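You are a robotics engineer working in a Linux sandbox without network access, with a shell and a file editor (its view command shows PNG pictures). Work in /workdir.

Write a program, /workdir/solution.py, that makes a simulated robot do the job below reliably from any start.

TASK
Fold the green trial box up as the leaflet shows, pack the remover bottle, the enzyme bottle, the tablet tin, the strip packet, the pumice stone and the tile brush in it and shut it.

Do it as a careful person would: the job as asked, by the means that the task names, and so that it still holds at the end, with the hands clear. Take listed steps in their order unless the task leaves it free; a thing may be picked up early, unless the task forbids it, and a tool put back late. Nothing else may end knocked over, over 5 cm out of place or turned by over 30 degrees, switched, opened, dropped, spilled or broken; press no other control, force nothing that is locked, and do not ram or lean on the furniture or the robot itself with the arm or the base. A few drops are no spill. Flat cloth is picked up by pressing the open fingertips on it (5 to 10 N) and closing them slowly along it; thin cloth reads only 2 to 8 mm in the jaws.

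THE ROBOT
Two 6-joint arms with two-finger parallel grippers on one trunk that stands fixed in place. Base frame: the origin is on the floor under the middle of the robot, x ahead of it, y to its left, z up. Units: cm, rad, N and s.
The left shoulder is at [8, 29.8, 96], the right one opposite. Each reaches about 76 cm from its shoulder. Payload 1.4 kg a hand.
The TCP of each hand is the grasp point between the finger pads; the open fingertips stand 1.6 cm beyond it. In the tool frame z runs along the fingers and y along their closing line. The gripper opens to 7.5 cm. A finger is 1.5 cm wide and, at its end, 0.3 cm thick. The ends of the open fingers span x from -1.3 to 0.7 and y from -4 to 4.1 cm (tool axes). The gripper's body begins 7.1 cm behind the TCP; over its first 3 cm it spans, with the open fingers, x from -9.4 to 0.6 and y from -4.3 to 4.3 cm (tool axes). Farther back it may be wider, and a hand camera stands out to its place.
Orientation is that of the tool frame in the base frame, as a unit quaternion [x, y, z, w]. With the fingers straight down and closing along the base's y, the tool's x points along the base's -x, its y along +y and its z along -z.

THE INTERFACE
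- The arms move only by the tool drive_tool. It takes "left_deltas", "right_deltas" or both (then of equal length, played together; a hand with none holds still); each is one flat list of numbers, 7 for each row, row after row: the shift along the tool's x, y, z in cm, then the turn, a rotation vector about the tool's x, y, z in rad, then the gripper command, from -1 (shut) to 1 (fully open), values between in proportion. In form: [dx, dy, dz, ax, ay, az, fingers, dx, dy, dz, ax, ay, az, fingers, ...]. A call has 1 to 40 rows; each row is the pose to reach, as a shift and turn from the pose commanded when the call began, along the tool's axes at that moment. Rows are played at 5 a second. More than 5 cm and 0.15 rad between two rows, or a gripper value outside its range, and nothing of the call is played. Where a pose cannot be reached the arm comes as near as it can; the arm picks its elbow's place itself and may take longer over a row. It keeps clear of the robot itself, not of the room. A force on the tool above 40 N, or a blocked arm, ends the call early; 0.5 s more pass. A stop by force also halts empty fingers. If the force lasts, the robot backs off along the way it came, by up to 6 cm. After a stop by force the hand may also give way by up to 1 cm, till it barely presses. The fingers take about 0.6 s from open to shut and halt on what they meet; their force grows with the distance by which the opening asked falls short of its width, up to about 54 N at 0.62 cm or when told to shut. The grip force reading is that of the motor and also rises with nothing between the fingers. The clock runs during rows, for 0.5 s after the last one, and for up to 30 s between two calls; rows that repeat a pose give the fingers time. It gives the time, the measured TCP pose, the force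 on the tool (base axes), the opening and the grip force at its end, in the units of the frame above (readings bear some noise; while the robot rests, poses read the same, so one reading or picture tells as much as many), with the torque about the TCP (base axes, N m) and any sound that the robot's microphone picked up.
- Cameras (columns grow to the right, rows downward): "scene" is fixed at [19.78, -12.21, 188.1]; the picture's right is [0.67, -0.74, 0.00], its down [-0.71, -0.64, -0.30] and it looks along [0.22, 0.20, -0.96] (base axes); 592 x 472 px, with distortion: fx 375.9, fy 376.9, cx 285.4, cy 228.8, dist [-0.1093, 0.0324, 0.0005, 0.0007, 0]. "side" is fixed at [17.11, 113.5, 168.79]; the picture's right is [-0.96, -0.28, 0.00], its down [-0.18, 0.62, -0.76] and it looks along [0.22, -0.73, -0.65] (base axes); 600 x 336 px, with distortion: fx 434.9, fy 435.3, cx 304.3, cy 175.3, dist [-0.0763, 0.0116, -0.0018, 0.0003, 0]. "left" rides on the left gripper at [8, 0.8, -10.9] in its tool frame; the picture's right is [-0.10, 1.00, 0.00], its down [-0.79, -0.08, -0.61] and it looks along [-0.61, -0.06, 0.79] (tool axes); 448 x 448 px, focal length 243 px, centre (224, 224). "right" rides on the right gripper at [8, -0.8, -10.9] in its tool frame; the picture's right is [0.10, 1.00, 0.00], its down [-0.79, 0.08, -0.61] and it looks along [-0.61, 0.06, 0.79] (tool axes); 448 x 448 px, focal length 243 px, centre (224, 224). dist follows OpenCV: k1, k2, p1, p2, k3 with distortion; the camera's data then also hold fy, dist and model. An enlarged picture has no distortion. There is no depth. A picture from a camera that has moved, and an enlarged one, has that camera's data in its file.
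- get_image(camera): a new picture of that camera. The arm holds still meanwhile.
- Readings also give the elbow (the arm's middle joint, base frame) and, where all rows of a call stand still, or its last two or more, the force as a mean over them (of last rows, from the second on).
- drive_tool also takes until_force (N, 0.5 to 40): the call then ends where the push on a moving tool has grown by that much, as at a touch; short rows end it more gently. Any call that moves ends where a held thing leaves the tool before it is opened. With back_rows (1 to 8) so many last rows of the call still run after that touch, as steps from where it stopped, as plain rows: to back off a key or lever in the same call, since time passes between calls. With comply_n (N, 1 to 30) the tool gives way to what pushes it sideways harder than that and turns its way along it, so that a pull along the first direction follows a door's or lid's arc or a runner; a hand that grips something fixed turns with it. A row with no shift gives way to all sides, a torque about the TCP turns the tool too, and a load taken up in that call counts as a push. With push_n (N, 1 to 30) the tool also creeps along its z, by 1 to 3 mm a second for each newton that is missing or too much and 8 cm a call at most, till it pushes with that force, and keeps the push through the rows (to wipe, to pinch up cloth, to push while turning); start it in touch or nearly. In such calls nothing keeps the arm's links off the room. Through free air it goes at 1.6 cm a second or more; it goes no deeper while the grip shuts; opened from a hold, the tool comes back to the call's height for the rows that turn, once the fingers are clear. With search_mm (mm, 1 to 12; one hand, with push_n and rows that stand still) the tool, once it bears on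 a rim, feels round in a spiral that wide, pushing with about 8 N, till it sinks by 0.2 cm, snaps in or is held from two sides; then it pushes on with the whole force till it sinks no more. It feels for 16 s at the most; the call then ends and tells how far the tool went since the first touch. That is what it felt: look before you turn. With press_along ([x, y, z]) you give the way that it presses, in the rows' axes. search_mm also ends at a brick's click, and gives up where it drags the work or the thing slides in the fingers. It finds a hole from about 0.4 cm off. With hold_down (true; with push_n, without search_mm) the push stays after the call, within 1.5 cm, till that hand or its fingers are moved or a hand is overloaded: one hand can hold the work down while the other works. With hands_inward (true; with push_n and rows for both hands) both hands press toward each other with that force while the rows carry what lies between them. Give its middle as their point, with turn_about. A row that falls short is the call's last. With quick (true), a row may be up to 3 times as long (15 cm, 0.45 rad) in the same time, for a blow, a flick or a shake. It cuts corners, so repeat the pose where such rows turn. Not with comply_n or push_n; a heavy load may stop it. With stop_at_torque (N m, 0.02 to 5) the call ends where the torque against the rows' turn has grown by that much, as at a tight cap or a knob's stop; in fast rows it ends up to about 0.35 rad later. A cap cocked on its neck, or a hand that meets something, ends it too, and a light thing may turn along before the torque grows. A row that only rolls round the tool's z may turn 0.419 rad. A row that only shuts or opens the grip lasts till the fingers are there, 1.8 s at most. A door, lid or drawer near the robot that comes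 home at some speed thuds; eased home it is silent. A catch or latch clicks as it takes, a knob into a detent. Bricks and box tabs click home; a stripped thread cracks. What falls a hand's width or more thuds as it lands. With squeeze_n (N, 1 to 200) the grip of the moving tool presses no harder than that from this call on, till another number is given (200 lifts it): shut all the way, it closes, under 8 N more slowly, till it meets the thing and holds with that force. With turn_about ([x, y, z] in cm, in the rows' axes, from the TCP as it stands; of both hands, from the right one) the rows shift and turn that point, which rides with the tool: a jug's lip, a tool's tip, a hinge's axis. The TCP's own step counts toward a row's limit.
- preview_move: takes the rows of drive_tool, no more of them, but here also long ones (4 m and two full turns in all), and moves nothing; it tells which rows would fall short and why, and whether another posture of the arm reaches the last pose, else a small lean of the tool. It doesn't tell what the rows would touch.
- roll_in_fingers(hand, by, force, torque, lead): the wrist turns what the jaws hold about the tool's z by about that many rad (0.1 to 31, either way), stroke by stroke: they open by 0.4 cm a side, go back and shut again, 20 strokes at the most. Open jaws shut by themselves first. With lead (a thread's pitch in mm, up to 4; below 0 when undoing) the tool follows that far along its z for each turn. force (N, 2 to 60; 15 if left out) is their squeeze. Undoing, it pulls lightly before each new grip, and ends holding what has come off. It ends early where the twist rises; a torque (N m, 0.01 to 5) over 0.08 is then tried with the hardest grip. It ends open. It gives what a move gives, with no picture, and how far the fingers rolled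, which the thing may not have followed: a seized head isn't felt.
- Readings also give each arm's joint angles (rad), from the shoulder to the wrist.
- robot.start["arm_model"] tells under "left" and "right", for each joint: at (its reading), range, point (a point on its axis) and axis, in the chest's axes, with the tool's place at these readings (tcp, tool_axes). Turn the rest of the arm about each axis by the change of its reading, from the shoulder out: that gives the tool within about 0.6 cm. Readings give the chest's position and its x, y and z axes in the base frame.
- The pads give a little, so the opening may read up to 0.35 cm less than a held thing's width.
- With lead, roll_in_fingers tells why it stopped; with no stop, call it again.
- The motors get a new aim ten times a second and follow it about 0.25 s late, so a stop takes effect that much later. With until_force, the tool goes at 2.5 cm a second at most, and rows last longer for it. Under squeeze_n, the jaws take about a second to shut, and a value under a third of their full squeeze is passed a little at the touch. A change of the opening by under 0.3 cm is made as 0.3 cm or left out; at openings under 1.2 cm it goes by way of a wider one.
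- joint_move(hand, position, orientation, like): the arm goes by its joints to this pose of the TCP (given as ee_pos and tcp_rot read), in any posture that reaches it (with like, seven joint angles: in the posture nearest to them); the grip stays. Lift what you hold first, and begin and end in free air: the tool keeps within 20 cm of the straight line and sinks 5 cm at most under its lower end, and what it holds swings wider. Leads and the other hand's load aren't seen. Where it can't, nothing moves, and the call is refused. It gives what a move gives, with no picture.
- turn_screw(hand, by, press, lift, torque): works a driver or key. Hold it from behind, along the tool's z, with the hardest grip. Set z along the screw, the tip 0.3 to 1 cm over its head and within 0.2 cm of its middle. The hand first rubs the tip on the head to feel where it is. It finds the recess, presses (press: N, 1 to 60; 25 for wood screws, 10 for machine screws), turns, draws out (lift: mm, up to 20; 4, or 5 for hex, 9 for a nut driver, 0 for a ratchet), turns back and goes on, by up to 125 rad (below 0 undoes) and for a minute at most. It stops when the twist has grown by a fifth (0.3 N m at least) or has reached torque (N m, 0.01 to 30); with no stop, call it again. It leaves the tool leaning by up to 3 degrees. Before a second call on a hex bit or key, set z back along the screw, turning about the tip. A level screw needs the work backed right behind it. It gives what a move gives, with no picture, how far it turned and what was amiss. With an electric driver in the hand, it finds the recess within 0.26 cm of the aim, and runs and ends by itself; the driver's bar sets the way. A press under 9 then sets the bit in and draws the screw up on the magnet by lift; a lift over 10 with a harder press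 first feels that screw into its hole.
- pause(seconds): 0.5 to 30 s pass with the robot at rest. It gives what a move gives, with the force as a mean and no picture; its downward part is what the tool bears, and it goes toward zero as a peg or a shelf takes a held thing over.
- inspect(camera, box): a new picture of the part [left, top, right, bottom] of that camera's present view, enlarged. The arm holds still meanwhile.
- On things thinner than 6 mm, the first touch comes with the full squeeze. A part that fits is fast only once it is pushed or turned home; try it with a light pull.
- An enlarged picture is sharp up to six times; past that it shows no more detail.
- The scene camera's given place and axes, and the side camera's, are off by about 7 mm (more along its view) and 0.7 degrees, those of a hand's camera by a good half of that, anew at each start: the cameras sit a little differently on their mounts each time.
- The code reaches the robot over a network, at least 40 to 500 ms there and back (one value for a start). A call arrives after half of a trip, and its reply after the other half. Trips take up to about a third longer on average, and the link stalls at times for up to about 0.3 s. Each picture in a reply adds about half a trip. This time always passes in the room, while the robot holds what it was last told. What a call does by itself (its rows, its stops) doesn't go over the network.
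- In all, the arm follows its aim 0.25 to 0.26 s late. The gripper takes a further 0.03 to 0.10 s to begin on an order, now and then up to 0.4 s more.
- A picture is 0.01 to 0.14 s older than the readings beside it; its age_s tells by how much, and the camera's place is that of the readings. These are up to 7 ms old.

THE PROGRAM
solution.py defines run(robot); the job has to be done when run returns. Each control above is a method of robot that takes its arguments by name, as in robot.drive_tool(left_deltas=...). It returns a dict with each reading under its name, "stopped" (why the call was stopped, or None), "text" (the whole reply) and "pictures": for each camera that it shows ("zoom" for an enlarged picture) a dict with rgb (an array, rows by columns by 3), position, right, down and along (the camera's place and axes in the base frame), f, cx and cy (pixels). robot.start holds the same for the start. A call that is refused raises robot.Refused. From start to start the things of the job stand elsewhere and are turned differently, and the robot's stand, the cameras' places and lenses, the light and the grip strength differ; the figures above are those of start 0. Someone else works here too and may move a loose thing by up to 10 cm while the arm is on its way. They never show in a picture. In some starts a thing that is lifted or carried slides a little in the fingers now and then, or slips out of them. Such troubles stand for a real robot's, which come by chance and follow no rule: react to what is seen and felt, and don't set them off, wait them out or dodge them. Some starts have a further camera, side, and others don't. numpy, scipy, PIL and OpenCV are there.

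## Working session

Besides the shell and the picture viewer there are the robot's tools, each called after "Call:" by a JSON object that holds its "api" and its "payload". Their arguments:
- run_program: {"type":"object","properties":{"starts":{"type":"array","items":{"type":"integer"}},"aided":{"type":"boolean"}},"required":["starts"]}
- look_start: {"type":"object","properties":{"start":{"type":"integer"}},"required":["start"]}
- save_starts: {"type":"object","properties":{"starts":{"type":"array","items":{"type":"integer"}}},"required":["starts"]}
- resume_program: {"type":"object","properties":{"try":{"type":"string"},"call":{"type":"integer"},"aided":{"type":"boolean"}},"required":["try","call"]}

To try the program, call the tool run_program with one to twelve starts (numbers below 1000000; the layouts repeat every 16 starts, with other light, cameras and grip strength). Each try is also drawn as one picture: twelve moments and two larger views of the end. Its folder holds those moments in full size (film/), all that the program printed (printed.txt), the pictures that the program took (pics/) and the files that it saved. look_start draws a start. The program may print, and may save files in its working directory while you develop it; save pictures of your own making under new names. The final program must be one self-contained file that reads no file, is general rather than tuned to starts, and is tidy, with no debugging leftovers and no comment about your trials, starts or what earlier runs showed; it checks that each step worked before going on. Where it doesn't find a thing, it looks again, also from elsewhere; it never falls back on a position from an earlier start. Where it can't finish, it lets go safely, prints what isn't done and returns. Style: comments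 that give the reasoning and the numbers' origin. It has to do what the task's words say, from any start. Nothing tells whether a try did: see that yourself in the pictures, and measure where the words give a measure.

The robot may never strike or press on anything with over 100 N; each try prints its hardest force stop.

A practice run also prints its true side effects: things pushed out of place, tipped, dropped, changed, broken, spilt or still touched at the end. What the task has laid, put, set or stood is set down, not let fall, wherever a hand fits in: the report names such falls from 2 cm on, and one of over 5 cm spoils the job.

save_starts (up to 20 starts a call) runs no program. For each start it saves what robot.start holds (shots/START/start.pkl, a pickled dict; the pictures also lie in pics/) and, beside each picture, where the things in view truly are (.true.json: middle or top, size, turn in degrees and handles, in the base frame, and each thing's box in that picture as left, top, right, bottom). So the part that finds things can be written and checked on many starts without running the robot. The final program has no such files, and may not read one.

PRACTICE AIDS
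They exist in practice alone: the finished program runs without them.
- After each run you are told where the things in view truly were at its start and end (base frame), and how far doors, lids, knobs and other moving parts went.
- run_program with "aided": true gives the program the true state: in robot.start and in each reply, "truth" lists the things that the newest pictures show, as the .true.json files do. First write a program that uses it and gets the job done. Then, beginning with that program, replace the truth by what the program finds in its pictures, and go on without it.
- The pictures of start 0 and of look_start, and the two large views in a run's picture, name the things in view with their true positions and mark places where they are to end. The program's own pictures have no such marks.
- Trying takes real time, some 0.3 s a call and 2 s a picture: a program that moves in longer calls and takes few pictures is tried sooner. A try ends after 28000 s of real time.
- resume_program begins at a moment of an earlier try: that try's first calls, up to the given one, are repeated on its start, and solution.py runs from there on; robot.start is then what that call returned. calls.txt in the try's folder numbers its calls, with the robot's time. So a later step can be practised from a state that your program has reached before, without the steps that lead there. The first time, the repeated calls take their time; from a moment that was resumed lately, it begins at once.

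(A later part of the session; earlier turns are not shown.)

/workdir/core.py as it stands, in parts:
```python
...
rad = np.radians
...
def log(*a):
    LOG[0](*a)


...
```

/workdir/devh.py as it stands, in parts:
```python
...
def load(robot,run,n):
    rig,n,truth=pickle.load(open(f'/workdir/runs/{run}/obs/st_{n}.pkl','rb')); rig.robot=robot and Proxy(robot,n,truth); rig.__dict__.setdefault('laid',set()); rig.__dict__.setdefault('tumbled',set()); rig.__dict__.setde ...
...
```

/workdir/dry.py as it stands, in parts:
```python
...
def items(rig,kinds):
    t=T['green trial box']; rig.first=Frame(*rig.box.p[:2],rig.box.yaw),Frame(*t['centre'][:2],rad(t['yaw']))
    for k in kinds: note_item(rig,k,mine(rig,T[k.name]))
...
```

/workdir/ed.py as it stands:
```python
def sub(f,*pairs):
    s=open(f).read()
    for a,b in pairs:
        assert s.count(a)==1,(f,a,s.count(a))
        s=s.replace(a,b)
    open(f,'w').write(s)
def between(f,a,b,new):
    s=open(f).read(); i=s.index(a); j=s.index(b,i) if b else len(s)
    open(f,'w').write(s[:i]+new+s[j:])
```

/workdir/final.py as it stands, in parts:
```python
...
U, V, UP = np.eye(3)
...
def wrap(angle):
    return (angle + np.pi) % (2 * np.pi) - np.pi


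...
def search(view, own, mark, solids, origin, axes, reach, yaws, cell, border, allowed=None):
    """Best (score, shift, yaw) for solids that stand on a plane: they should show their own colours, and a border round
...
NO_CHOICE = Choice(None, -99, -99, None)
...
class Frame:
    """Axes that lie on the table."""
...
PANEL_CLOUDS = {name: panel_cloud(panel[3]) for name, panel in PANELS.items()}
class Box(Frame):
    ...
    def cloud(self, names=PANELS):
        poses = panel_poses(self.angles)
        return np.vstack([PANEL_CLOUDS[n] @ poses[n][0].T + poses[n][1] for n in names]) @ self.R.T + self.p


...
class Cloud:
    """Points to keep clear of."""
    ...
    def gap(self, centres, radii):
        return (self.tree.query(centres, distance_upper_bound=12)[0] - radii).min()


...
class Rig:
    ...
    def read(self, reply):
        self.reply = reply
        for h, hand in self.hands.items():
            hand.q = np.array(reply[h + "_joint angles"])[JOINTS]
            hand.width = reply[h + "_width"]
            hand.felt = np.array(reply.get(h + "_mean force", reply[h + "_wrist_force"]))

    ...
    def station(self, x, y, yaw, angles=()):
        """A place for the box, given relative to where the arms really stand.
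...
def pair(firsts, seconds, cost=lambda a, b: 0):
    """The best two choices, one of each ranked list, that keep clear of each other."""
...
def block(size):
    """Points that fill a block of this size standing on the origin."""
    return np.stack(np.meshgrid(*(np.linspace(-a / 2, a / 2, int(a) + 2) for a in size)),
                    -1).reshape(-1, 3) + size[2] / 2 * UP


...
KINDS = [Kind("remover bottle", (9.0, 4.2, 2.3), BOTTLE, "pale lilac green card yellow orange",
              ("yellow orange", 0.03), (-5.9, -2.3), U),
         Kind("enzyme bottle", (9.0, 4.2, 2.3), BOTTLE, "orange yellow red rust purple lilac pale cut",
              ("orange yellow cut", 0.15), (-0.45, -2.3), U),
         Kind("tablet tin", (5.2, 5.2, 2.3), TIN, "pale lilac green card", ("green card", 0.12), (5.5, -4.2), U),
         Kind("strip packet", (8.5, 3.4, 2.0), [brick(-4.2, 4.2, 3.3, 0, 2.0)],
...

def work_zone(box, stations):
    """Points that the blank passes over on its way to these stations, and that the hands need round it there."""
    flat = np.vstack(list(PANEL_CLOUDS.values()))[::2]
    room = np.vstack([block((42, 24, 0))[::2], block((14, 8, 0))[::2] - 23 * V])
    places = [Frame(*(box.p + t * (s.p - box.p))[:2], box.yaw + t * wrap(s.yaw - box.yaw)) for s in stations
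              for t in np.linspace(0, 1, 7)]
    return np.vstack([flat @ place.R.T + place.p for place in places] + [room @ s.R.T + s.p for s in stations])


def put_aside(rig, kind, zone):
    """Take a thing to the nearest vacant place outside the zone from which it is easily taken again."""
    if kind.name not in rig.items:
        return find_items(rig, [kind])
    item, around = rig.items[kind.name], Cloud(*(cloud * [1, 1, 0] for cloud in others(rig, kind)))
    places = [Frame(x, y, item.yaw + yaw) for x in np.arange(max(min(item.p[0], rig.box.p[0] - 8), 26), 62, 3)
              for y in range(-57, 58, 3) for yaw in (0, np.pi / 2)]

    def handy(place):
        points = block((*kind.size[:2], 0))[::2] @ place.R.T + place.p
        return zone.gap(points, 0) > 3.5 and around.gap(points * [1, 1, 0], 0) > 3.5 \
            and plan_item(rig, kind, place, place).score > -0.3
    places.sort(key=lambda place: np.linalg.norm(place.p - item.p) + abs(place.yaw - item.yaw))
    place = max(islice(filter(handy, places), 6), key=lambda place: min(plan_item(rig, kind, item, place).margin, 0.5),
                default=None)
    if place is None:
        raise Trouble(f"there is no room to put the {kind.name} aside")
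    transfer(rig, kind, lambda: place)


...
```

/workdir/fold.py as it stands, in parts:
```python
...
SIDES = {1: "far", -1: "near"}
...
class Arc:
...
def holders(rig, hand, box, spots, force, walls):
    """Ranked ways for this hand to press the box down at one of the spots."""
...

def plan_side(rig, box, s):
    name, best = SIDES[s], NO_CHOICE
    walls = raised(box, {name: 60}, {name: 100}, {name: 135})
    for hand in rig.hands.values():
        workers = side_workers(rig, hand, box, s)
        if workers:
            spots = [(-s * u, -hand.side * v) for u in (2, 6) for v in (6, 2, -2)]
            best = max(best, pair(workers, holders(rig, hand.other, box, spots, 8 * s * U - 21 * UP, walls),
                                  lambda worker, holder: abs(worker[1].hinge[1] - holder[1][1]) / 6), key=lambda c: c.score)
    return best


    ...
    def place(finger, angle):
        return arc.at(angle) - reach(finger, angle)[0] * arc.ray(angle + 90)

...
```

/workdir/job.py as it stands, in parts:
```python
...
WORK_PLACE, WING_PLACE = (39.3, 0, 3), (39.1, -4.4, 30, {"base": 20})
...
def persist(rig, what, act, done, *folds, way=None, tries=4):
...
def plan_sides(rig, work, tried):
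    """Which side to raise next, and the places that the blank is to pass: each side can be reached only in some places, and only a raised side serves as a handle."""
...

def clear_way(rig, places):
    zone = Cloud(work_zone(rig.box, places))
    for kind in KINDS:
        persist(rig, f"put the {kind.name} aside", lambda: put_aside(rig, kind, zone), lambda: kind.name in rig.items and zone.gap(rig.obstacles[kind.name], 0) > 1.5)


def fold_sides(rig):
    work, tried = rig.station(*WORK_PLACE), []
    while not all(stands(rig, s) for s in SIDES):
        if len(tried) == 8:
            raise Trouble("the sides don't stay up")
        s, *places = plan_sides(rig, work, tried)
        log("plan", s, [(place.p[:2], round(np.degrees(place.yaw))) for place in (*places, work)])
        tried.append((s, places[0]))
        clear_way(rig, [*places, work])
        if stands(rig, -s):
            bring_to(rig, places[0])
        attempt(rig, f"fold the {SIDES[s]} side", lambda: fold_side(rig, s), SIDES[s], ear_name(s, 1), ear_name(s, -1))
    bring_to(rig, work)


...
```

```bash
cd /workdir && cat > sidestat.py <<'EOF'
import re,glob,sys
for f in sorted(glob.glob('runs/06[789]_start*/log.txt')+glob.glob('runs/07*_start*/log.txt')):
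    t=open(f).read()
    for m in re.finditer(r'STEP fold the (far|near) side(.*?)(?=\nSTEP|\Z)',t,flags=re.S):
        b=m[2]
        pl=re.search(r'PLAN raise the \w+ side (\S+) (\S+)',b)
        sd=re.search(r'side (left|right) \[\s*(\S+)\s+(\S+)',b)
        h=re.search(r'hold (left|right) \[\s*(\S+)\s+(\S+).*\[([^\]]*)\]\s*$',b,flags=re.M)
        ests=re.findall(r'est \[([^\]]*)\] (\S+) (\{.*?\})',b)
        if not(sd and h): continue
        ang=[re.search(r"'%s': (-?\d+)"%m[1],e[2]) for e in ests]
        print(f.split('/')[1].replace('_start','_'),m[1],pl[1],sd[1][0],'v',sd[3],'hold',h[2],h[3],'F',' '.join(x.split('.')[0] for x in h[4].split()),'at',' '.join(x.split('.')[0] for x in ests[0][0].split()) if ests else '',ests[0][1] if ests else '','->',ests[-1][1] if ests else '',[a[1] for a in ang if a],'40N' if '40 N' in b else '', 'BLK' if 'block' in b else '')
EOF
python sidestat.py | grep near; echo; python sidestat.py | grep far | grep -E "40N|BLK"
```

```text
068_0 near -7.3 l v 7. hold 6. -2. F 7 -3 23 at 39 8 -27.6 -> -29.2 ['33', '93']  
068_1 near -5.0 r v -7. hold 6. -2. F 6 6 22 at 39 4 35.8 -> 35.9 ['14', '95']  
068_10 near -11.7 r v -7. hold 2. 6. F 5 1 22 at 38 -11 11.4 -> 14.3 ['17']  
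068_11 near -4.9 r v -3.5 hold 2. 6. F 6 2 22 at 52 4 22.2 -> 22.6 ['18', '93']  
068_12 near -4.7 l v 3.5 hold 2. -6. F 7 2 22 at 46 -9 29.9 -> 29.8 ['12', '55', '96']  
068_13 near -6.0 l v 0. hold 6. -6. F 7 -5 23 at 41 2 -32.3 -> -32.5 ['20']  
068_15 near -5.6 r v -3.5 hold 6. 6. F 4 5 22 at 45 -6 35.6 -> 39.4 ['8', '50']  
068_2 near -7.4 r v -7. hold 2. 6. F 6 2 23 at 42 1 21.1 -> 22.7 ['1'] 40N 
068_2 near -8.4 r v -7. hold 2. 6. F 5 1 23 at 40 0 21.5 -> 26.0 ['1'] 40N 
068_2 near -6.9 r v -7. hold 2. 6. F 6 3 22 at 41 1 25.9 -> 28.1 ['32', '93']  
068_4 near -6.7 l v 3.5 hold 2. -6. F 8 1 22 at 41 -7 20.5 -> 20.7 ['1'] 40N 
068_4 near -6.0 l v 3.5 hold 2. -6. F 6 0 23 at 41 -13 12.2 -> 12.5 ['16', '94']  
068_7 near -7.8 r v -7. hold 2. 6. F 8 3 23 at 41 0 21.0 -> 25.7 ['1', '10', '53']  
068_8 near -4.9 r v -7. hold 6. -2. F 9 3 23 at 43 7 26.0 -> 26.2 ['16', '94']  
068_9 near -6.6 r v -7. hold 2. 6. F 6 1 21 at 43 0 21.0 -> 23.0 ['31', '95']  
069_112 near -7.2 l v 7. hold 6. -2. F 5 -5 23 at 40 9 -27.3 -> -28.5 ['0'] 40N 
069_112 near -8.0 l v 7. hold 6. -6. F 5 -3 23 at 40 8 -29.1 -> -31.0 ['10', '13', '4']  
069_112 near -6.0 l v 7. hold 2. -6. F 7 0 23 at 43 -12 2.6 -> 0.1 ['6', '50', '96']  
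069_114 near -7.3 r v -7. hold 2. 6. F 6 2 23 at 41 -0 21.7 -> 24.2 ['22', '93']  
069_115 near -7.8 r v -7. hold 2. 6. F 6 1 21 at 38 0 21.1 -> 27.0 ['9', '47', '92']  
069_117 near -5.1 r v -7. hold 6. 6. F 5 0 25 at 44 10 -12.0 -> -6.3 ['3']  
069_117 near -4.8 r v -3.5 hold 6. 6. F 5 2 25 at 45 9 -6.3 -> -5.9 ['24', '95']  
069_118 near -23.4 r v -7. hold 6. 6. F 7 0 21 at 38 1 4.0 -> 9.3 ['10', '41', '96']  
069_121 near -6.4 r v -7. hold 2. 6. F 5 2 21 at 43 -0 21.9 -> 26.6 ['12', '55', '96']  
069_122 near -10.7 r v -7. hold 2. 6. F 6 0 22 at 37 -12 11.4 -> 16.1 ['13', '91']  
069_123 near -5.0 r v -3.5 hold 2. 6. F 5 1 22 at 52 3 22.4 -> 22.8 ['19', '14']  BLK
069_123 near -4.9 r v -3.5 hold 2. 6. F 6 3 23 at 52 2 22.9 -> 22.9 ['92']  
069_124 near -4.7 l v 3.5 hold 2. -6. F 7 1 22 at 46 -8 30.2 -> 30.3 ['8', '55', '94']  
069_126 near -7.8 r v -7. hold 2. 6. F 5 2 23 at 40 0 21.2 -> 22.6 ['24', '94']  
069_127 near -5.5 r v -3.5 hold 6. 6. F 4 5 22 at 45 -7 36.4 -> 41.4 ['10', '48', '93']  
070_128 near -7.3 l v 7. hold 6. -2. F 5 -5 23 at 41 8 -27.7 -> -30.3 ['0'] 40N 
070_128 near -5.9 l v 7. hold 2. -6. F 7 0 22 at 44 -12 2.5 -> -6.2 ['0', '1', '3'] 40N 
070_129 near -5.0 r v -7. hold 6. -2. F 6 6 23 at 38 4 36.0 -> 36.1 ['31', '94']  
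070_130 near -7.4 r v -7. hold 2. 6. F 6 3 23 at 42 -0 21.3 -> 22.2 ['1', '2'] 40N 
070_130 near -8.2 r v -7. hold 2. 6. F 6 1 23 at 40 -0 21.8 -> 24.9 ['35', '96']  
070_132 near -7.1 l v 3.5 hold 2. -6. F 7 2 22 at 42 -6 20.4 -> 20.2 ['16', '94']  
070_133 near -5.1 r v -7. hold 6. 6. F 6 0 24 at 45 9 -11.5 -> -11.5 ['0']  
070_133 near -5.1 r v -7. hold 6. 6. F 5 0 25 at 45 9 -11.4 -> -5.5 ['1']  
070_133 near -4.8 r v 0. hold 6. 6. F 5 1 24 at 45 8 -5.3 -> -5.2 ['18', '94']  
070_135 near -8.3 r v -7. hold 2. 6. F 6 1 23 at 40 0 20.4 -> 21.3 ['3'] 40N 
070_135 near -6.9 l v 3.5 hold 2. -6. F 6 1 21 at 44 -6 12.0 -> 11.8 ['7', '45', '93']  
070_136 near -5.0 r v -7. hold 6. -2. F 6 3 20 at 43 6 25.3 -> 25.6 ['17', '96']  
070_137 near -6.4 r v -7. hold 2. 6. F 5 1 23 at 44 0 21.3 -> 25.4 ['11', '53', '95']  
070_138 near -10.0 r v -7. hold 2. 6. F 4 0 23 at 39 -11 11.1 -> 15.2 ['8'] 40N 
070_138 near -8.7 l v 3.5 hold 2. -6. F 6 0 22 at 40 -11 15.3 -> 15.3 ['14', '92']  
070_140 near -4.9 l v 3.5 hold 2. -6. F 6 2 21 at 46 -9 29.7 -> 29.4 ['10', '54', '97']  
070_141 near -6.0 l v 0. hold 6. -6. F 6 -5 23 at 40 3 -32.6 -> -32.7 ['15', '96']  
070_143 near -5.6 r v -3.5 hold 6. 6. F 5 5 22 at 44 -7 35.8 -> 41.3 ['7', '50', '94']  

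068_12 far -4.0 l v 7. hold -2. -6. F -6 -4 21 at 46 -9 29.9 -> 32.3 ['0'] 40N 
068_15 far -4.4 l v 7. hold -2. -6. F -5 -4 21 at 45 -6 39.3 -> 42.0 ['12', '38', '96']  BLK
069_112 far -3.1 r v 0. hold -6. 6. F -6 5 24 at 40 8 -28.1 -> -29.2 ['8', '63', '79']  BLK
069_124 far -4.1 l v 7. hold -2. -6. F -6 -4 21 at 46 -8 30.1 -> 33.4 ['4', '54', '81']  BLK
070_137 far -2.8 l v 7. hold -6. 2. F -7 -2 24 at 39 -6 9.4 -> 9.9 ['8', '65', '84']  BLK
```

```bash
cd /workdir && cat devh.py | sed -n 1,110p; cat ed.py; ls runs | tail -30; ls runs/070_start128/obs | head -30
```

```text
"""development harness: logging, truth, checkpoints"""
import numpy as np, pickle, sys, cv2, time, traceback, os
import core
np.set_printoptions(precision=2,suppress=True,linewidth=260)
FILE=open('log.txt','w')
def say(*a): print(*a,file=FILE,flush=True)
core.LOG[0]=say
import job
from job import *
SH={'left side':'near','right side':'far','left back ear':'near back ear','right back ear':'far back ear','left front ear':'near front ear','right front ear':'far front ear',
    'front wall':'front','wall top':'top','inner wall':'inner','back wall':'back','lid':'lid','lid flap':'flap','left lid wing':'near wing','right lid wing':'far wing'}
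def short(n): return n.replace('near ','n').replace('far ','f').replace('back ear','BE').replace('front ear','FE')
TIMES={}
class Proxy:
    def __init__(s,robot,n=0,truth=None):
        s.r=robot; s.n=n; s.start=robot.start; s.Refused=robot.Refused; s.truth=truth or {}; s.moved=n; s.t=0; s.note(robot.start)
    def note(s,r):
        for t in r.get('truth',[]) or []:
            n=t['name'].replace('green trial box ',''); s.truth[SH.get(n,n)]=dict(t,seen=s.n)
    def __getattr__(s,name):
        def f(**k):
            s.n+=1; t=time.time(); r=getattr(s.r,name)(**k); s.last=r
            if name in('get_image','inspect'): s.note(r)
            else: s.moved=s.n
            c=TIMES.setdefault(name,[0,0,0]); c[0]+=1; c[1]+=time.time()-t; now=r.get('t',s.t); c[2]+=now-s.t; s.t=now
            x=[f'{a}:{b}' for a,b in r.items() if not any(w in a for w in('left_','right_','chest','joints allow','pictures','text','truth','taken','times','stop','out of reach')) and a!='t' and b is not None]
            if x: say('   #',s.n,x)
            return r
        return f
    def fresh(s): return {n:t for n,t in s.truth.items() if t['seen']>s.moved}
look0=Rig.look
def look(rig,camera,box=None):
    v=look0(rig,camera,box)
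    if isinstance(rig.robot,Proxy):
        p=dict(next(iter(rig.robot.last['pictures'].values()))); p['rgb']=cv2.imencode('.png',p['rgb'])[1]
        v.meta=dict(pic=p,camera=camera,p=v.p,R=v.R,wood=rig.wood.get(camera,WOOD),solids=[np.array(list(product(*zip(*PLATE))))]+[s for h in rig.hands.values() for s in h.solids(h.name!=camera)])
    return v
Rig.look=look
def unpack(m):
    v=View(dict(m['pic'],rgb=cv2.imdecode(m['pic']['rgb'],1)),m['wood']); v.p,v.R,v.camera=m['p'],m['R'],m['camera']; v.hide(m['solids']); return v
def mine(rig,t):
    """a true place in the program's frame"""
    a,b=rig.first; return Frame(*a.at(*b.local(np.array(t['centre'])))[:2],rad(t['yaw'])+a.yaw-b.yaw)
def angles(T): return ' '.join(f"{short(k)}={t['now']:.0f}" for k,t in sorted(T.items()) if 'now' in t and (abs(t['now'])>1.5 or k in('far','near','front')))
def hooks(rig,assist=False,pics=('shut',)):
    P=rig.robot; os.makedirs('obs',exist_ok=True)
    def peek(tag,*a):
        T=P.fresh()
        if tag=='observed':
            views,free,place,before=a; b=rig.box; t=T.get('green trial box')
            if not hasattr(rig,'first') and P.truth: t0=P.truth['green trial box']; rig.first=Frame(*b.p[:2],b.yaw),Frame(*t0['centre'][:2],rad(t0['yaw']))
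            true=t and mine(rig,t)
            pickle.dump(dict(views=[v.meta for v in views],free=free,before=(place,before),box=(*b.p[:2],b.yaw),angles=b.angles,truth=T,true=true and (*true.p[:2],true.yaw)),open(f'obs/{P.n:03d}.pkl','wb'))
            err=true and np.r_[true.local(b.p)[:2],np.degrees(wrap(b.yaw-true.yaw))]
            bad=[n for n in free if n in T and abs(T[n]['now']-b.angles[n])>8]+(['pose'] if t and not b.angles.get('base') and apart(true,b)>0.8 else [])
            say(f'  [{P.n} t{P.t:.0f}]','VISBAD '+str(bad) if bad else 'est',b.p[:2],round(np.degrees(b.yaw),1),{short(n):round(b.angles[n]) for n in free},'err',err,'TRUE',angles(T))
            if assist:
                for n in bad:
                    if n=='pose': b.place(*true.p[:2],true.yaw)
                    else: b.angles[n]=T[n]['now']
        elif tag=='item':
            view,kind,found=a; t=T.get(kind.name); true=t and mine(rig,t)
            pickle.dump(dict(views=[view.meta],kind=kind.name,found=(found.p,found.R),truth=T),open(f'obs/{P.n:03d}_item.pkl','wb'))
            if t: say(f'  [{P.n}] item err',true.local(found.p)[:2],round((np.degrees(found.yaw-true.yaw)+90)%180-90),'z',t['centre'][2],'tilt',t['tilt'],'in box',rig.box.local(true.p)[:2])
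        elif P.truth:
            cam=rig.holder.hand.other.name if rig.holder else 'scene'; v=rig.look(cam)
            if tag in pics: keep(v,f'{tag}{P.n}_{cam}')
            say(f'  [{P.n}] {tag}:',angles(P.fresh()))
    core.LOG[1]=peek
def keep(view,name,box=None):
    im=view.rgb[:,:,::-1]; im=np.clip(im*(110/np.median(im)),0,255).astype(np.uint8)
    if box is not None:
        im[np.isnan(view.card)]//=2
        for x in rim(view,*box.seen_from(view),panel_poses(box.angles)).px: cv2.circle(im,tuple(np.round(x).astype(int)),1,(0,0,255),-1)
    if name: cv2.imwrite(name+'.png',im)
    return im
def save(rig):
    P=rig.robot; rig.robot=None; reply,rig.reply=getattr(rig,'reply',None),None; fixed=rig.fixed; rig.fixed={c:copy(v) for c,v in fixed.items()}
    for v in rig.fixed.values(): v.rgb=v.tint=v.card=None
    pickle.dump((rig,P.n,P.truth),open(f'obs/st_{P.n}.pkl','wb')); rig.robot,rig.reply,rig.fixed=P,reply,fixed
def load(robot,run,n):
    rig,n,truth=pickle.load(open(f'/workdir/runs/{run}/obs/st_{n}.pkl','rb')); rig.robot=robot and Proxy(robot,n,truth); rig.__dict__.setdefault('laid',set()); rig.__dict__.setdefault('tumbled',set()); rig.__dict__.setdefault('overbent',{}); rig.__dict__.setdefault('ajar',True); rig.__dict__.setdefault('chance',np.random.default_rng(1)); return rig
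def play(rig,first=0,last=8,**k):
    """the job's stages with a checkpoint before each step"""
    hooks(rig,**k)
    def logger(*a):
        if a[0]=='STEP': save(rig); a=(*a,f'@{rig.robot.n}',f't{rig.robot.t:.0f}',time.strftime('%H:%M'))
        if not a[0].startswith('   travel') or a[-1]>0: say(*a)
    core.LOG[0]=logger
    for number in range(first,last+1):
        logger('STEP',f'== stage {number}')
        try: carry_out(rig,STAGES[number][1])
        except (Trouble,rig.robot.Refused) as e:
            say('FAILED',number,e,[f"{f.name}:{f.lineno}" for f in traceback.extract_tb(sys.exc_info()[2])][1:]); rig.back_off(); return
    logger('STEP','== end'); say('DONE')
def guard(f):
    def run(robot):
        t=time.time(); say('began',time.strftime('%H:%M:%S'))
        try: f(robot)
        except Exception: say("EXC",[f"{f.name}:{f.lineno}" for f in traceback.extract_tb(sys.exc_info()[2])][1:],repr(sys.exc_info()[1]))
        say('took %.0f s, cpu %.0f'%(time.time()-t,time.process_time()),'calls,real,robot:',{k:np.round(v).tolist() for k,v in TIMES.items()})
    return run
job.print=say
def explain(rig,ways,walls=(),others=()):
    for w in ways:
        q=w.joints()
        if q is None: print('  no ik'); continue
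        H=w.hand; c,a,r,sl=b=H.body(q,w.width,w.force)
        print('  q',q,'plate %.1f %.1f'%(plate_gap(c,r),plate_gap(a,r)),'slack %.1f'%sl,'table %.1f'%((c[8:,2]-r[8:]).min()-TABLE),
          ' '.join('%s %.1f'%(k[:4],Cloud(o).gap(c,r)) for k,o in rig.obstacles.items() if Cloud(o).gap(c,r)<3),'walls %.1f'%Cloud(*walls).gap(c[8:],r[8:]),'other %.1f'%min([mutual_gap(b,o) for o in others]+[99]))
def sub(f,*pairs):
    s=open(f).read()
    for a,b in pairs:
        assert s.count(a)==1,(f,a,s.count(a))
        s=s.replace(a,b)
    open(f,'w').write(s)
def between(f,a,b,new):
    s=open(f).read(); i=s.index(a); j=s.index(b,i) if b else len(s)
    open(f,'w').write(s[:i]+new+s[j:])
068_start15
068_start2
068_start4
068_start7
068_start8
068_start9
069_start112
069_start114
069_start115
069_start116
069_start117
069_start118
069_start121
069_start122
069_start123
069_start124
069_start126
069_start127
070_start128
070_start129
070_start130
070_start132
070_start133
070_start135
070_start136
070_start137
070_start138
070_start140
070_start141
070_start143
036.pkl
064.pkl
068_item.pkl
076_item.pkl
078.pkl
081_item.pkl
089_item.pkl
091.pkl
096.pkl
108.pkl
110_item.pkl
112_item.pkl
120_item.pkl
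122.pkl
127.pkl
132.pkl
137.pkl
153.pkl
156_item.pkl
164_item.pkl
166.pkl
168_item.pkl
176_item.pkl
178.pkl
182.pkl
188.pkl
193.pkl
198.pkl
203.pkl
212.pkl
```

```bash
cd /workdir && cat lid.py | sed -n 120,241p; cat things.py
```

```text
def fold_flap(rig):
    box, hand = rig.box, rig.left

    def options():
        for u, slant, flip, low in product((0, -4, 4), (0, 20, 40), (1, -1), (45, 32)):
            def to(flap, back, width=0.0, draw=0.0, rows=1, u=u, R=frame(-V * np.cos(rad(slant)) + U * np.sin(rad(slant)), UP * flip)):
                return pinching(hand, box, "flap", [u, 33.6, 0] - draw * R[:, 2], R, {**box.angles, "flap": flap, "back": back}, width, rows)
            path = [to(start, rest, 4.5, 6), to(start, rest), to(60, (rest + low) / 2), to(125, low), to(72, rest, 3, 6)]
            yield slant / 80 + (50 - low) / 30 + abs(u) / 10, (to, low), path
    observe(rig, "back")
    start, rest = box.angles.get("flap", 0), box.angles["back"]
    to, low = chosen(Site(rig.obstacles.values(), other=rig.right.body_now()).choose(options()), "fold the flap")
    rig.go(to(start, rest, 4.5, 6))
    pinch(rig, hand, to(start, rest, 4.5), to(start, rest, rows=4))
    rig.move(*(to(*angles) for angles in np.linspace((start, rest), (125, low), 20)), rest=15)
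    peek("held", "flap")
    rig.move(*(to(*angles) for angles in np.linspace((118, low), (72, rest), 7)), to(72, rest, 3, rows=3), to(72, rest, 3, 6))
    box.angles["flap"] = 69


def outside(name, v, off=0.0, **angles):
    """A point on the outer face of the back wall, lid or flap."""
    turned, shift = panel_poses({"back": 90, **angles})[name]
    return turned @ [0, v, -CARD / 2 - off] + shift


def miss(waypoint, box):
    p, R = waypoint.hand.now()
    return box.R.T @ (p + R @ waypoint.point - waypoint.place)


def shut_lid(rig):
    box, left, right = rig.box, rig.left, rig.right
    now = box.angles["back"], box.angles.get("lid", 0)
    course = [(45, 5, 29, 0.5), (60, 15, 28, 1), (72, 28, 26, 1.5), (81, 42, 24, 2), (87, 52, 23, 2.5), (90, 58, 22.5, 3)]
    course = [c for c in course[:-1] if c[0] + c[1] > sum(now) + 8] + course[-1:]
    course.insert(0, (*now, course[0][2] + 0.5, 0))
    stop, rest = np.array([0, 9.6, 4.3]), np.array([0, -8.0, 6.1])

    def pushers():
        for lean, slant, flip in product((60, 50), (0, 15, 30), (1, -1)):
            finger = Finger(left, box, ramp(V, lean, slant, flip), 0.0, (-0.1, 0, TIP))

            def to(back, lid, v, force, off=0.0, draw=0.0, finger=finger):
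                normal = panel_poses({"back": back, "lid": lid})["lid"][0] @ UP
                return finger.to(outside("lid", v + draw, 0.3 + off, back=back, lid=lid), force * normal, 4)
            yield slant / 30 + (60 - lean) / 20, (finger, to), [to(*course[0], 2.5, 6), to(*course[0], 2.5), *(to(*c) for c in course), finger.to(stop, -6 * V)]

    def jaws():
        for slant, flip in product((0, 15, 30), (1, -1)):
            def to(lid, flap, force=(0, 0, 0), shift=(0, 0, 0), lean=None, width=None, depth=2.8, rows=3, slant=slant, flip=flip):
                upper, lower = outside("lid", 31.74 - 2.7, lid=lid), outside("flap", 31.74 + depth, lid=lid, flap=flap)
                _, dv, dz = upper - lower
                width = width or np.hypot(dv, dz)
                R = ramp(-V, np.degrees(np.arctan2(dz, dv)) if lean is None else lean, slant, flip)
                return Finger(right, box, R, width, (-0.1, pad_side(R, V) * width / 2, TIP)).to(upper + shift, force, rows)
            yield slant / 30, to, [to(50, 70, lean=20, width=7.5), to(64, 70), to(66, 112, 5 * V), to(80, 110, 5 * V), to(90, 90, -8 * UP, lean=-6, width=7.5)]
    site = Site(rig.obstacles.values())
    (back, push), vee = chosen(site.choose(pushers()), "lift the lid"), chosen(site.choose(jaws()), "tuck the flap in")
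    front = Finger(right, box, frame((0, np.sin(rad(48)), -np.cos(rad(48))), U), 6.0, (-0.1, 0, TIP))
    rig.park(left)
    approach(rig, front.to(rest + 4 * UP))
    rig.move(front.to(rest + 0.5 * UP), front.to(rest, -10 * UP, 5))
    rig.holder, front.spot = front, rest
    rig.go(push(*course[0], 2.5, 6))
    rig.move(push(*course[0], 2.5), *(push(*c) for c in course))
    log("  down", left.felt, back.where() - outside("lid", 22.5, 0.3, lid=58))
    if miss(push(*course[-1]), box)[2] > 0.9:
        raise Trouble("the wings have caught on the sides")
    rig.move(front.to(rest, rows=3), front.to(rest - 6 * V + 1.5 * UP))
    box.angles.update(back=90, lid=58)
    rig.holder, back.spot = back, back.where()
    peek("shut", "back", "lid", "flap")
    rig.go(vee(46, 70, lean=20, width=7.5))
    rig.move(vee(63, 70, -1.5 * UP, lean=20, width=7.5, rows=8))
    rig.move(back.to(back.where() + (0, 2, 1)), back.to((0, 11.5, 8)), back.to(stop + 1.5 * V), back.to(stop, -2 * V, 4))
    log("  backed", back.where() - stop, miss(vee(63, 70, lean=20, width=7.5), box))
    peek("shut", "back", "lid", "flap")
    rig.move(vee(64, 60, -1.5 * UP), *(vee(64, f, (f - 60) / 52 * 3 * V - 1.5 * UP) for f in (80, 96, 112)), back.to(stop, -2 * V, 3), back.to(stop, -4 * V, 9))
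    trim = np.zeros(3)
    for _ in range(3):
        error = miss(vee(64, 112, shift=(back.where() - stop) * V), box) * (V + UP)
        log("  folded", error, back.where() - stop, right.felt, left.felt)
        peek("shut", "back", "lid", "flap")
        if np.abs(error).max() < 0.35:
            break
        trim -= error
        rig.move(vee(64, 112, 3 * V - 1.5 * UP, trim))
    rig.move(vee(79, 112, 3 * V - 2.5 * UP, trim, rows=8))
    log("  entered", miss(vee(79, 112), box), right.felt)
    peek("shut", "back", "lid", "flap")
    if miss(vee(79, 112), box)[2] > 0.8:
        raise Trouble("the flap has caught on the front wall")
    rig.move(vee(79, 95, V - 3 * UP, trim, depth=2), vee(79, 70, -3 * UP, trim, depth=1.2), vee(80, 90, -3 * UP, lean=-6, width=7.5, rows=8), back.to(stop, -2 * V, 5))
    log("  free", miss(vee(80, 90, lean=-6, width=7.5), box), right.felt)
    rig.move(vee(90, 90, -5 * UP, lean=-6, width=7.5, rows=10), rest=10)
    rig.ajar = miss(vee(90, 90, lean=-6, width=7.5), box)[2] > LID_PLAY
    log("  pressed", miss(vee(90, 90, lean=-6, width=7.5), box), right.felt)
    peek("shut", "back", "lid", "flap")
    rig.holder = None
    rig.move(vee(90, 90, lean=-6, width=7.5), vee(90, 90, shift=6 * UP, lean=-6, width=7.5, rows=8), back.to(stop, rows=2), back.to(stop + 3 * V + 2 * UP))
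    box.angles.update(back=90, lid=92, flap=88)
    rig.park(left)
    rig.park(right)


def press_lid(rig):
    """Press home a lid whose flap is in."""
    spot = np.array([0, -5.4, 5.0])

    def options():
        for hand, azimuth, tilt, spin in product(rig.hands.values(), range(0, 360, 45), (0, 15), (-90, 0, 90)):
            finger = Finger(hand, rig.box, leaning(azimuth, tilt, spin))
            yield tilt / 30, finger, [finger.to(spot + 7 * UP), finger.to(spot, -12 * UP)]
    finger = chosen(Site(rig.obstacles.values()).choose(options()), "press the lid")
    approach(rig, finger.to(spot + 7 * UP))
    rig.move(finger.to(spot + 3 * UP), finger.to(spot, -12 * UP, 10), rest=10)
    rig.ajar = finger.where()[2] > outside("lid", 29, lid=90)[2] + LID_PLAY
    log("  pressed", finger.where() - spot, finger.hand.felt)
    rig.move(finger.to(spot, rows=3), finger.to(spot + 7 * UP))
    rig.box.angles.update(back=90, lid=92, flap=88)
    rig.park(finger.hand)
from calib import *

TINTS = dict(wood=(0, 0), shade=(-0.04, -0.22), cut=(-0.12, -0.45), card=CARD_TINT, pale=(0.09, 0.28), green=(0.85, 0.66),
             yellow=(-0.16, -1.2), orange=(-0.28, -0.8), red=(-0.85, -0.5), rust=(-0.27, -0.15), purple=(-0.42, 0.36),
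             lilac=(-0.14, 0.27), blue=(0.75, 1.3))


def brick(u0, u1, width, z0, z1):
    return np.array(list(product((u0, u1), (-width / 2, width / 2), (z0, z1))))


def block(size):
    return np.stack(np.meshgrid(*(np.linspace(-a / 2, a / 2, int(a) + 2) for a in size)), -1).reshape(-1, 3) + size[2] / 2 * UP


BOTTLE = [brick(-4.4, 2.6, 4.0, 0.1, 2.2), brick(2.6, 4.4, 1.7, 0.4, 1.9)]
TIN = [np.array([(2.55 * np.cos(a), 2.55 * np.sin(a), z) for a in np.radians(range(0, 360, 20)) for z in (0, 2.3)])]
Kind = namedtuple("Kind", "name size solids colours mark spot across")
KINDS = [Kind("remover bottle", (9.0, 4.2, 2.3), BOTTLE, "pale lilac green card yellow orange", ("yellow orange", 0.03), (-5.9, -2.3), U),
         Kind("enzyme bottle", (9.0, 4.2, 2.3), BOTTLE, "orange yellow red rust purple lilac pale cut", ("orange yellow cut", 0.15), (-0.45, -2.3), U),
         Kind("tablet tin", (5.2, 5.2, 2.3), TIN, "pale lilac green card", ("green card", 0.12), (5.5, -4.2), U),
         Kind("strip packet", (8.5, 3.4, 2.0), [brick(-4.2, 4.2, 3.3, 0, 2.0)], "purple lilac red rust orange yellow pale", ("purple lilac red rust", 0.2), (-4.3, 5.3), V),
         Kind("pumice stone", (6.5, 3.4, 2.2), [brick(-3.15, 3.15, 3.2, 0.1, 2.1)], "pale lilac", ("pale", 0.7), (5.6, 1.4), V),
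         Kind("tile brush", (7.2, 2.8, 2.3), [brick(-3.5, 3.5, 2.6, 0.3, 2.4)], "blue green pale lilac", ("blue", 0.25), (5.0, 5.7), V)]
TUMBLED_SHARE = 0.7


def colour_map(view, colours):
    """1 where the nearest of the known tints is one of these, else 0; nan where the view is hidden."""
    if view.nearest is None:
        view.nearest = np.argmin([np.square(view.tint - np.float32(tint)).sum(2) for tint in TINTS.values()], 0)
    return np.isin(view.nearest, [list(TINTS).index(colour) for colour in colours]) + 0 * view.tint[..., 0]


def spot_item(view, kind, near, reach, most=180, allowed=None, on_card=False):
    """The best (score, frame) for this thing within reach (cm) and most (degrees) of a frame, which need not lie on the table."""
    own = colour_map(view, [colour for colour in kind.colours.split() if not (on_card and colour in ("card", "cut"))])
    mark, middle = colour_map(view, kind.mark[0].split()) / kind.mark[1], kind.size[2] / 2 * UP
    found, turns = copy(near), 0 if kind.solids is TIN else 1
    for reach, yaws, cell in ((reach, np.arange(-most, most + 1, 10), 0.5), (1.2, np.arange(-10, 11, 2.5), 0.2), (0.4, np.arange(-3, 4, 1.0), 0.1)):
        score, shift, yaw = search(view, own, mark, [points - middle for points in kind.solids], found.at(*middle), found.R, reach,
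                                   np.unique(turns * np.radians(yaws)), cell, 0.6 if on_card else 1.0, allowed)
        found.p, found.R, found.yaw = found.at(*shift), found.R @ turn(UP, yaw), found.yaw + yaw
    return score, found


def cap_first(view, bottle):
    """The bottle's frame, turned round if its cap shows at the other end."""
    def contrast(place):
        cap, flanks = (np.array(list(product((3.4, 3.7, 4.0), across, [1.5]))) for across in ((-0.3, 0, 0.3), (-1.9, -1.6, 1.6, 1.9)))
        a, b = (np.median(sample(np.log(view.rgb + 6), view.project(points[None] @ place.R.T + place.p))[0], 0) for points in (cap, flanks))
        return np.linalg.norm(a - b)
    other = Frame(*bottle.at(-1.5, 0, 0)[:2], wrap(bottle.yaw + np.pi))
    return other if contrast(other) > contrast(bottle) + 0.3 else bottle


def any_way_up(rig, kind):
    """A thing that has fallen may lie on its side or back, and show little of its mark."""
    return kind._replace(mark=(kind.mark[0], kind.mark[1] / 3)) if kind.name in rig.tumbled else kind


def box_surface(box, name):
    """A frame on the inner face of one of the box's panels."""
    turned, shift = panel_poses(box.angles)[name]
    surface = Frame(yaw=box.yaw)
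    surface.p, surface.R = box.at(*(turned @ (PANEL_CLOUDS[name].mean(0) + CARD / 2 * UP) + shift)), box.R @ turned
    return surface


def look_round(rig):
    """Views with where to search in them (frame, reach, on the card?): the table's halves, the box, then the table from the hands."""
    box = rig.box

    def bare(view):
        view.hide([rig.obstacles["leaflet"], *(plate @ box.R.T + box.p for plate in box.plates())])
        return view
    for camera, side in product(rig.fixed, (1, -1)):
        yield bare(rig.zoom(camera, np.array(list(product((14, 80), (-5 * side, 65 * side), [TABLE]))), 0)), Frame(47, 30 * side), 35, False
    for surface in (box_surface(box, "base"), box_surface(box, "lid")):
        for view in filter(None, [vantage(rig, free_hands(rig), surface.p, -surface.R[:, 2], 28)]):
            yield view, surface, 9, True
    for x, y in product((30, 58), (45, 20, -20, -45)):
        for view in filter(None, [vantage(rig, free_hands(rig), np.array([x, y, TABLE]), -UP, 36)]):
            yield bare(view), Frame(x, y), 18, False


def vacancy(rig):
    """A test for places that no known thing takes up."""
    taken = Cloud(*(cloud * [1, 1, 0] for cloud in rig.obstacles.values()))
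    return lambda points: (points[..., 0] > 13) & (taken.tree.query(points * [1, 1, 0], distance_upper_bound=2)[0] > 1)


def find_items(rig, kinds):
    """Find these things anywhere on the table or the box."""
    missing, likeliest = list(kinds), {kind.name: (0, None) for kind in kinds}
    for kind in kinds:
        rig.items.pop(kind.name, None)
        rig.obstacles.pop(kind.name, None)
    for view, near, reach, on_card in look_round(rig):
        for kind in missing[:]:
            score, item = spot_item(view, any_way_up(rig, kind), near, reach, allowed=vacancy(rig), on_card=on_card)
            log("  seen", view.camera, kind.name, round(score, 2), item.p[:2], round(np.degrees(item.yaw)))
            score /= 0.5 if on_card else 0.66
            likeliest[kind.name] = max(likeliest[kind.name], (score, item), key=lambda found: found[0])
            if score > 1:
                note_item(rig, kind, item)
                missing.remove(kind)
        if not missing:
            return
    for kind in missing:
        score, item = likeliest[kind.name]
        if score < TUMBLED_SHARE:
            raise Trouble(f"the {kind.name} isn't to be found")
        note_item(rig, kind, item)
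        rig.tumbled.add(kind.name)


def note_item(rig, kind, item):
    rig.items[kind.name], rig.obstacles[kind.name] = item, block(kind.size) @ item.R.T + item.p
```

```bash
cd /workdir && mkdir -p bak070 && cp *.py comments.txt bak070/ && python - <<'EOF'
from ed import *
sub('fold.py',
('''def plan_side(rig, box, s):
    name, best = SIDES[s], NO_CHOICE
''','''def plan_side(rig, box, s):
    def askew(worker, holder):
        offset = abs(worker[1].hinge[1] - holder[1][1])
        return offset / 6 + 0.7 * max(offset - 9.5, 0)
    name, best = SIDES[s], NO_CHOICE
'''),
('''            best = max(best, pair(workers, holders(rig, hand.other, box, spots, 8 * s * U - 21 * UP, walls),
                                  lambda worker, holder: abs(worker[1].hinge[1] - holder[1][1]) / 6), key=lambda c: c.score)
''','''            best = max(best, pair(workers, holders(rig, hand.other, box, spots, 8 * s * U - 21 * UP, walls), askew), key=lambda c: c.score)
'''))
between('pack.py','def work_zone(','def put_aside(','''def track(box, stations):
    """Points that the blank passes over on its way to these stations."""
    flat = np.vstack(list(PANEL_CLOUDS.values()))[::2]
    places = [Frame(*(box.p + t * (s.p - box.p))[:2], box.yaw + t * wrap(s.yaw - box.yaw)) for s in stations for t in np.linspace(0, 1, 7)]
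    return np.vstack([flat @ place.R.T + place.p for place in places])


def elbow_room(stations):
    """Points that the hands may need round the blank at these stations."""
    room = np.vstack([block((42, 24, 0))[::2], block((14, 8, 0))[::2] - 23 * V])
    return np.vstack([room @ s.R.T + s.p for s in stations])


''')
between('job.py','def clear_way(','def fold_sides(','''def clear_way(rig, places):
    def outside_of(cloud):
        return kind.name in rig.items and cloud.gap(rig.obstacles[kind.name], 0) > 1.5
    passed = track(rig.box, places)
    zone = Cloud(passed, elbow_room(places))
    for kind in KINDS:
        try:
            persist(rig, f"put the {kind.name} aside", lambda: put_aside(rig, kind, zone), lambda: outside_of(zone))
        except Trouble:
            if not outside_of(Cloud(passed)):
                raise


''')
EOF
grep -n work_zone *.py | grep -v final.py
cat > planall.py <<'EOF'
import sys,re,os,time; sys.path.insert(0,'/workdir'); os.makedirs('/tmp/pa',exist_ok=True); os.chdir('/tmp/pa')
from devh import *
for run in sys.argv[1:]:
    n=int(re.search(r'stage 1 @(\d+)',open(f'/workdir/runs/{run}/log.txt').read())[1]); rig=load(None,run,n); t=time.time()
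    work=rig.station(*WORK_PLACE); s,*pl=plan_sides(rig,work,[])
    cl=copy(rig); cl.obstacles={'leaflet':rig.obstacles['leaflet']}; out=[]
    for side,p in zip((s,-s),pl):
        c=plan_side(cl,p,side); (f,arc),h=c.result
        out.append(f"{SIDES[side]} at {p.p[0]:.0f},{p.p[1]:.0f},{np.degrees(p.yaw):.0f} {f.hand.name[0]} v{arc.hinge[1]} hold {h[1][:2]} sc {c.score:.1f} m {c.margin:.1f}")
    print(run,int(run.split('start')[1])%16,' | '.join(out),'%.0fs'%(time.time()-t),flush=True)
EOF
(python planall.py 070_start128 070_start129 070_start130 069_start115 070_start132 070_start133 069_start118 070_start135 > /tmp/pa1.txt 2>&1 &) ; python planall.py 070_start136 070_start137 070_start138 069_start123 070_start140 070_start141 069_start126 070_start143 > /tmp/pa2.txt 2>&1; sleep 20; cat /tmp/pa1.txt /tmp/pa2.txt
```

```text
070_start128 0 near at 41,9,-28 l v7.0 hold [ 6. -2.] sc -7.3 m 1.6 | far at 40,-0,12 l v7.0 hold [-2. -2.] sc -3.4 m 1.7 87s
070_start129 1 near at 39,5,36 r v-7.0 hold [ 6. -2.] sc -5.0 m 1.6 | far at 39,0,3 l v3.5 hold [-2. -6.] sc -3.8 m 1.6 78s
070_start130 2 far at 30,-2,13 l v3.5 hold [-2. -6.] sc -4.2 m 2.0 | near at 43,-0,21 r v-3.5 hold [2. 6.] sc -7.7 m 1.3 55s
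069_start115 3 far at 33,-5,27 l v3.5 hold [-6. -6.] sc -4.0 m 1.6 | near at 38,0,21 r v-3.5 hold [2. 6.] sc -8.1 m 1.3 78s
070_start132 4 far at 30,10,-3 l v3.5 hold [-2. -6.] sc -4.5 m 1.2 | near at 42,-6,21 l v3.5 hold [ 2. -6.] sc -6.5 m 1.3 47s
070_start133 5 near at 45,10,-12 r v-3.5 hold [2. 6.] sc -5.1 m 2.2 | far at 39,-1,12 l v7.0 hold [-2. -2.] sc -3.4 m 1.7 29s
069_start118 6 far at 31,-2,16 l v3.5 hold [-6. -6.] sc -4.9 m 1.5 | near at 38,1,3 r v-7.0 hold [6. 6.] sc -22.4 m -0.3 9s
070_start135 7 far at 31,6,19 l v3.5 hold [-2. -6.] sc -4.4 m 1.4 | near at 45,-6,12 l v3.5 hold [ 2. -6.] sc -6.9 m 1.3 60s
070_start136 8 near at 43,7,25 r v-7.0 hold [ 6. -2.] sc -5.0 m 1.6 | far at 39,-0,3 l v3.5 hold [-2. -6.] sc -3.8 m 1.6 90s
070_start137 9 far at 40,-7,9 l v7.0 hold [-6.  2.] sc -2.8 m 1.6 | near at 44,-11,3 l v3.5 hold [ 2. -6.] sc -6.4 m 1.3 102s
070_start138 10 far at 35,-3,-3 r v-7.0 hold [-2.  2.] sc -7.8 m 0.0 | near at 40,-12,12 l v3.5 hold [ 2. -6.] sc -9.9 m 0.5 14s
069_start123 11 near at 52,3,22 r v-3.5 hold [2. 6.] sc -5.0 m 1.6 | far at 39,-1,3 l v7.0 hold [-2. -2.] sc -3.4 m 1.5 40s
070_start140 12 near at 46,-9,30 l v3.5 hold [ 2. -6.] sc -4.9 m 1.4 | far at 38,-0,3 l v3.5 hold [-2. -6.] sc -3.8 m 1.6 87s
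070_start141 13 near at 40,3,-33 l v0.0 hold [ 6. -6.] sc -6.0 m 2.1 | far at 39,1,3 l v3.5 hold [-2. -6.] sc -3.4 m 1.5 65s
069_start126 14 far at 29,-1,8 l v3.5 hold [-2. -6.] sc -4.1 m 2.1 | near at 42,-6,21 l v3.5 hold [ 2. -6.] sc -6.5 m 1.3 50s
070_start143 15 near at 45,-7,36 r v-3.5 hold [6. 6.] sc -5.6 m 2.1 | far at 38,1,3 l v3.5 hold [-2. -6.] sc -3.5 m 1.5 72s
```

```bash
cd /workdir && cat > /tmp/t1.py <<'EOF'
import sys,re,os,time; sys.path.insert(0,'/workdir'); os.chdir('/tmp/pa')
from devh import *
rig=load(None,'070_start128',153)
work=rig.station(*WORK_PLACE); s,*pl=plan_sides(rig,work,[(-1,Frame(41.44,8.82,rad(-28)))])
cl=copy(rig); cl.obstacles={'leaflet':rig.obstacles['leaflet']}
for side,p in zip((s,-s),pl):
    c=plan_side(cl,p,side); (f,arc),h=c.result
    print(f"{SIDES[side]} at {p.p[0]:.0f},{p.p[1]:.0f},{np.degrees(p.yaw):.0f} {f.hand.name[0]} v{arc.hinge[1]} hold {h[1][:2]} sc {c.score:.1f} m {c.margin:.1f}")
passed=track(rig.box,[*pl,work]); zone=Cloud(passed,elbow_room([*pl,work]))
for k in KINDS: print(k.name,rig.items[k.name].p[:2],round(zone.gap(rig.obstacles[k.name],0),1),round(Cloud(passed).gap(rig.obstacles[k.name],0),1))
EOF
python /tmp/t1.py; grep -n "TROUBLE\|STOP" runs/070_start{133,138,143,140,137,135,130}/log.txt | cut -c1-230 | sed 's/runs\/070_start//; s/\/log.txt//'
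```

```text
near at 45,-12,3 l v3.5 hold [ 2. -6.] sc -6.1 m 1.3
remover bottle [ 63.3  -25.75] 0.3 0.3
enzyme bottle [ 49. -39.] 0.2 4.1
tablet tin [ 71.1 -15.1] 2.5 8.2
strip packet [33.32 47.49] 6.6 6.6
pumice stone [46.01 47.96] 4.5 4.5
tile brush [71.82 42.38] 6.6 6.6
133:47:STOP None ['right hand out of reach, approached as far as the arm can: row 13 (row 13: the arm would meet the other arm; short by 1.7 cm and 0.052 rad)'] [('left', array([ 5.8, -1.6, 25.5]), np.float64
133:49:TROUBLE a pose was out of reach
133:61:STOP None ['right hand out of reach, approached as far as the arm can: row 11 (row 11: the arm would meet the other arm; short by 0.4 cm and 0.0 rad)'] [('left', array([ 5.6,  0.8, 24.8]), np.float64(4
133:62:STOP None ['right hand out of reach, approached as far as the arm can: row 1 (row 1: the arm would meet the other arm; short by 1.9 cm and 0.035 rad)'] [('left', array([ 5.8,  0.1, 25.1]), np.float64(4
133:64:TROUBLE a pose was out of reach
133:201:STOP stopped in row 40 (right hand): the held thing left the tool; the commanded pose is now the measured one [] [('left', array([-4.01,  4.56, 24.87]), np.float64(4.4), np.float64(3.0)), ('right', ar
133:204:STOP stopped in row 6 (right hand): the force on the tool passed its limit at 40 N (the readings are from after the stop); the commanded pose is now the measured one [] [('left', array([-2.6,  3.2,  7
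133:206:TROUBLE stopped in row 6 (right hand): the force on the tool passed its limit at 40 N (the readings are from after the stop); the commanded pose is now the measured one
138:28:STOP None ["right hand out of reach, approached as far as the arm can: row 1 (row 1: the arm would meet the robot's body; short by 0.8 cm and 0.0 rad)"] [('left', array([-0.1,  0.1,  0.7]), np.float64(
138:29:STOP None ["right hand out of reach, approached as far as the arm can: row 1 (row 1: the arm would meet the robot's body; short by 0.5 cm and 0.017 rad)"] [('left', array([ 0.5, -0.7, -0.5]), np.float6
138:34:STOP None ["right hand out of reach, approached as far as the arm can: row 2 (row 2: the arm would meet the robot's body; short by 1.1 cm and 0.017 rad)"] [('left', array([ 0.1, -0.2, -0.1]), np.float6
138:45:TROUBLE the remover bottle can't be taken
138:46:STOP None ['right hand out of reach, approached as far as the arm can: row 2 (row 2: joint 4 at its end (1 is at the shoulder); short by 0.3 cm and 0.0 rad)'] [('left', array([-1.1,  1.2,  0.7]), np.fl
138:54:STOP None ["right hand out of reach, approached as far as the arm can: row 28 (row 28: the arm would meet the robot's body; short by 0.3 cm and 0.017 rad)"] [('left', array([ 1. ,  0.2, -0.3]), np.floa
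138:123:STOP stopped in row 14 (left hand): the force on the tool passed its limit at 40 N (the readings are from after the stop); the commanded pose is now the measured one [] [('left', array([-1.1,  0.9,  0
138:125:TROUBLE stopped in row 14 (left hand): the force on the tool passed its limit at 40 N (the readings are from after the stop); the commanded pose is now the measured one
138:240:STOP stopped in row 6 (right hand): the force on the tool passed its limit at 40 N (the readings are from after the stop); the commanded pose is now the measured one [] [('left', array([-2.8,  3.6,  7
138:242:TROUBLE stopped in row 6 (right hand): the force on the tool passed its limit at 40 N (the readings are from after the stop); the commanded pose is now the measured one
143:166:STOP stopped in row 40 (right hand): the held thing left the tool; the commanded pose is now the measured one [] [('left', array([-2.74,  2.88, 22.9 ]), np.float64(4.4), np.float64(2.5)), ('right', ar
143:276:TROUBLE the left arm can't reach [70.2 20.6 82. ]
140:188:TROUBLE the fingers missed the card
137:29:STOP stopped in row 9 (right hand): the held thing left the tool; the commanded pose is now the measured one [] [('left', array([0.3 , 0.3 , 0.35]), np.float64(56.8), np.float64(4.1)), ('right', array(
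137:31:TROUBLE stopped in row 9 (right hand): the held thing left the tool; the commanded pose is now the measured one
137:79:STOP stopped in row 7 (left hand): the arm was blocked (hand on something outside); the commanded pose is now the measured one [] [('left', array([ 6.02,  2.59, 13.31]), np.float64(2.7), np.float64(11.
137:81:TROUBLE stopped in row 7 (left hand): the arm was blocked (hand on something outside); the commanded pose is now the measured one
135:93:STOP stopped in row 7 (left hand): the force on the tool passed its limit at 40 N (the readings are from after the stop); the commanded pose is now the measured one [] [('left', array([2. , 0.1, 2.3]),
135:95:TROUBLE stopped in row 7 (left hand): the force on the tool passed its limit at 40 N (the readings are from after the stop); the commanded pose is now the measured one
135:107:STOP stopped in row 6 (right hand): the held thing left the tool; the commanded pose is now the measured one [] [('left', array([0.9 , 0.2 , 0.77]), np.float64(48.6), np.float64(4.1)), ('right', array
135:109:TROUBLE stopped in row 6 (right hand): the held thing left the tool; the commanded pose is now the measured one
135:314:STOP stopped in row 6 (right hand): the held thing left the tool; the commanded pose is now the measured one [] [('left', array([-0.42, -0.39, -0.42]), np.float64(53.1), np.float64(4.1)), ('right', ar
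135:316:TROUBLE stopped in row 6 (right hand): the held thing left the tool; the commanded pose is now the measured one
130:96:STOP stopped in row 7 (left hand): the force on the tool passed its limit at 40 N (the readings are from after the stop); the commanded pose is now the measured one [] [('left', array([0.5, 0.1, 2.2]),
130:98:TROUBLE stopped in row 7 (left hand): the force on the tool passed its limit at 40 N (the readings are from after the stop); the commanded pose is now the measured one
```

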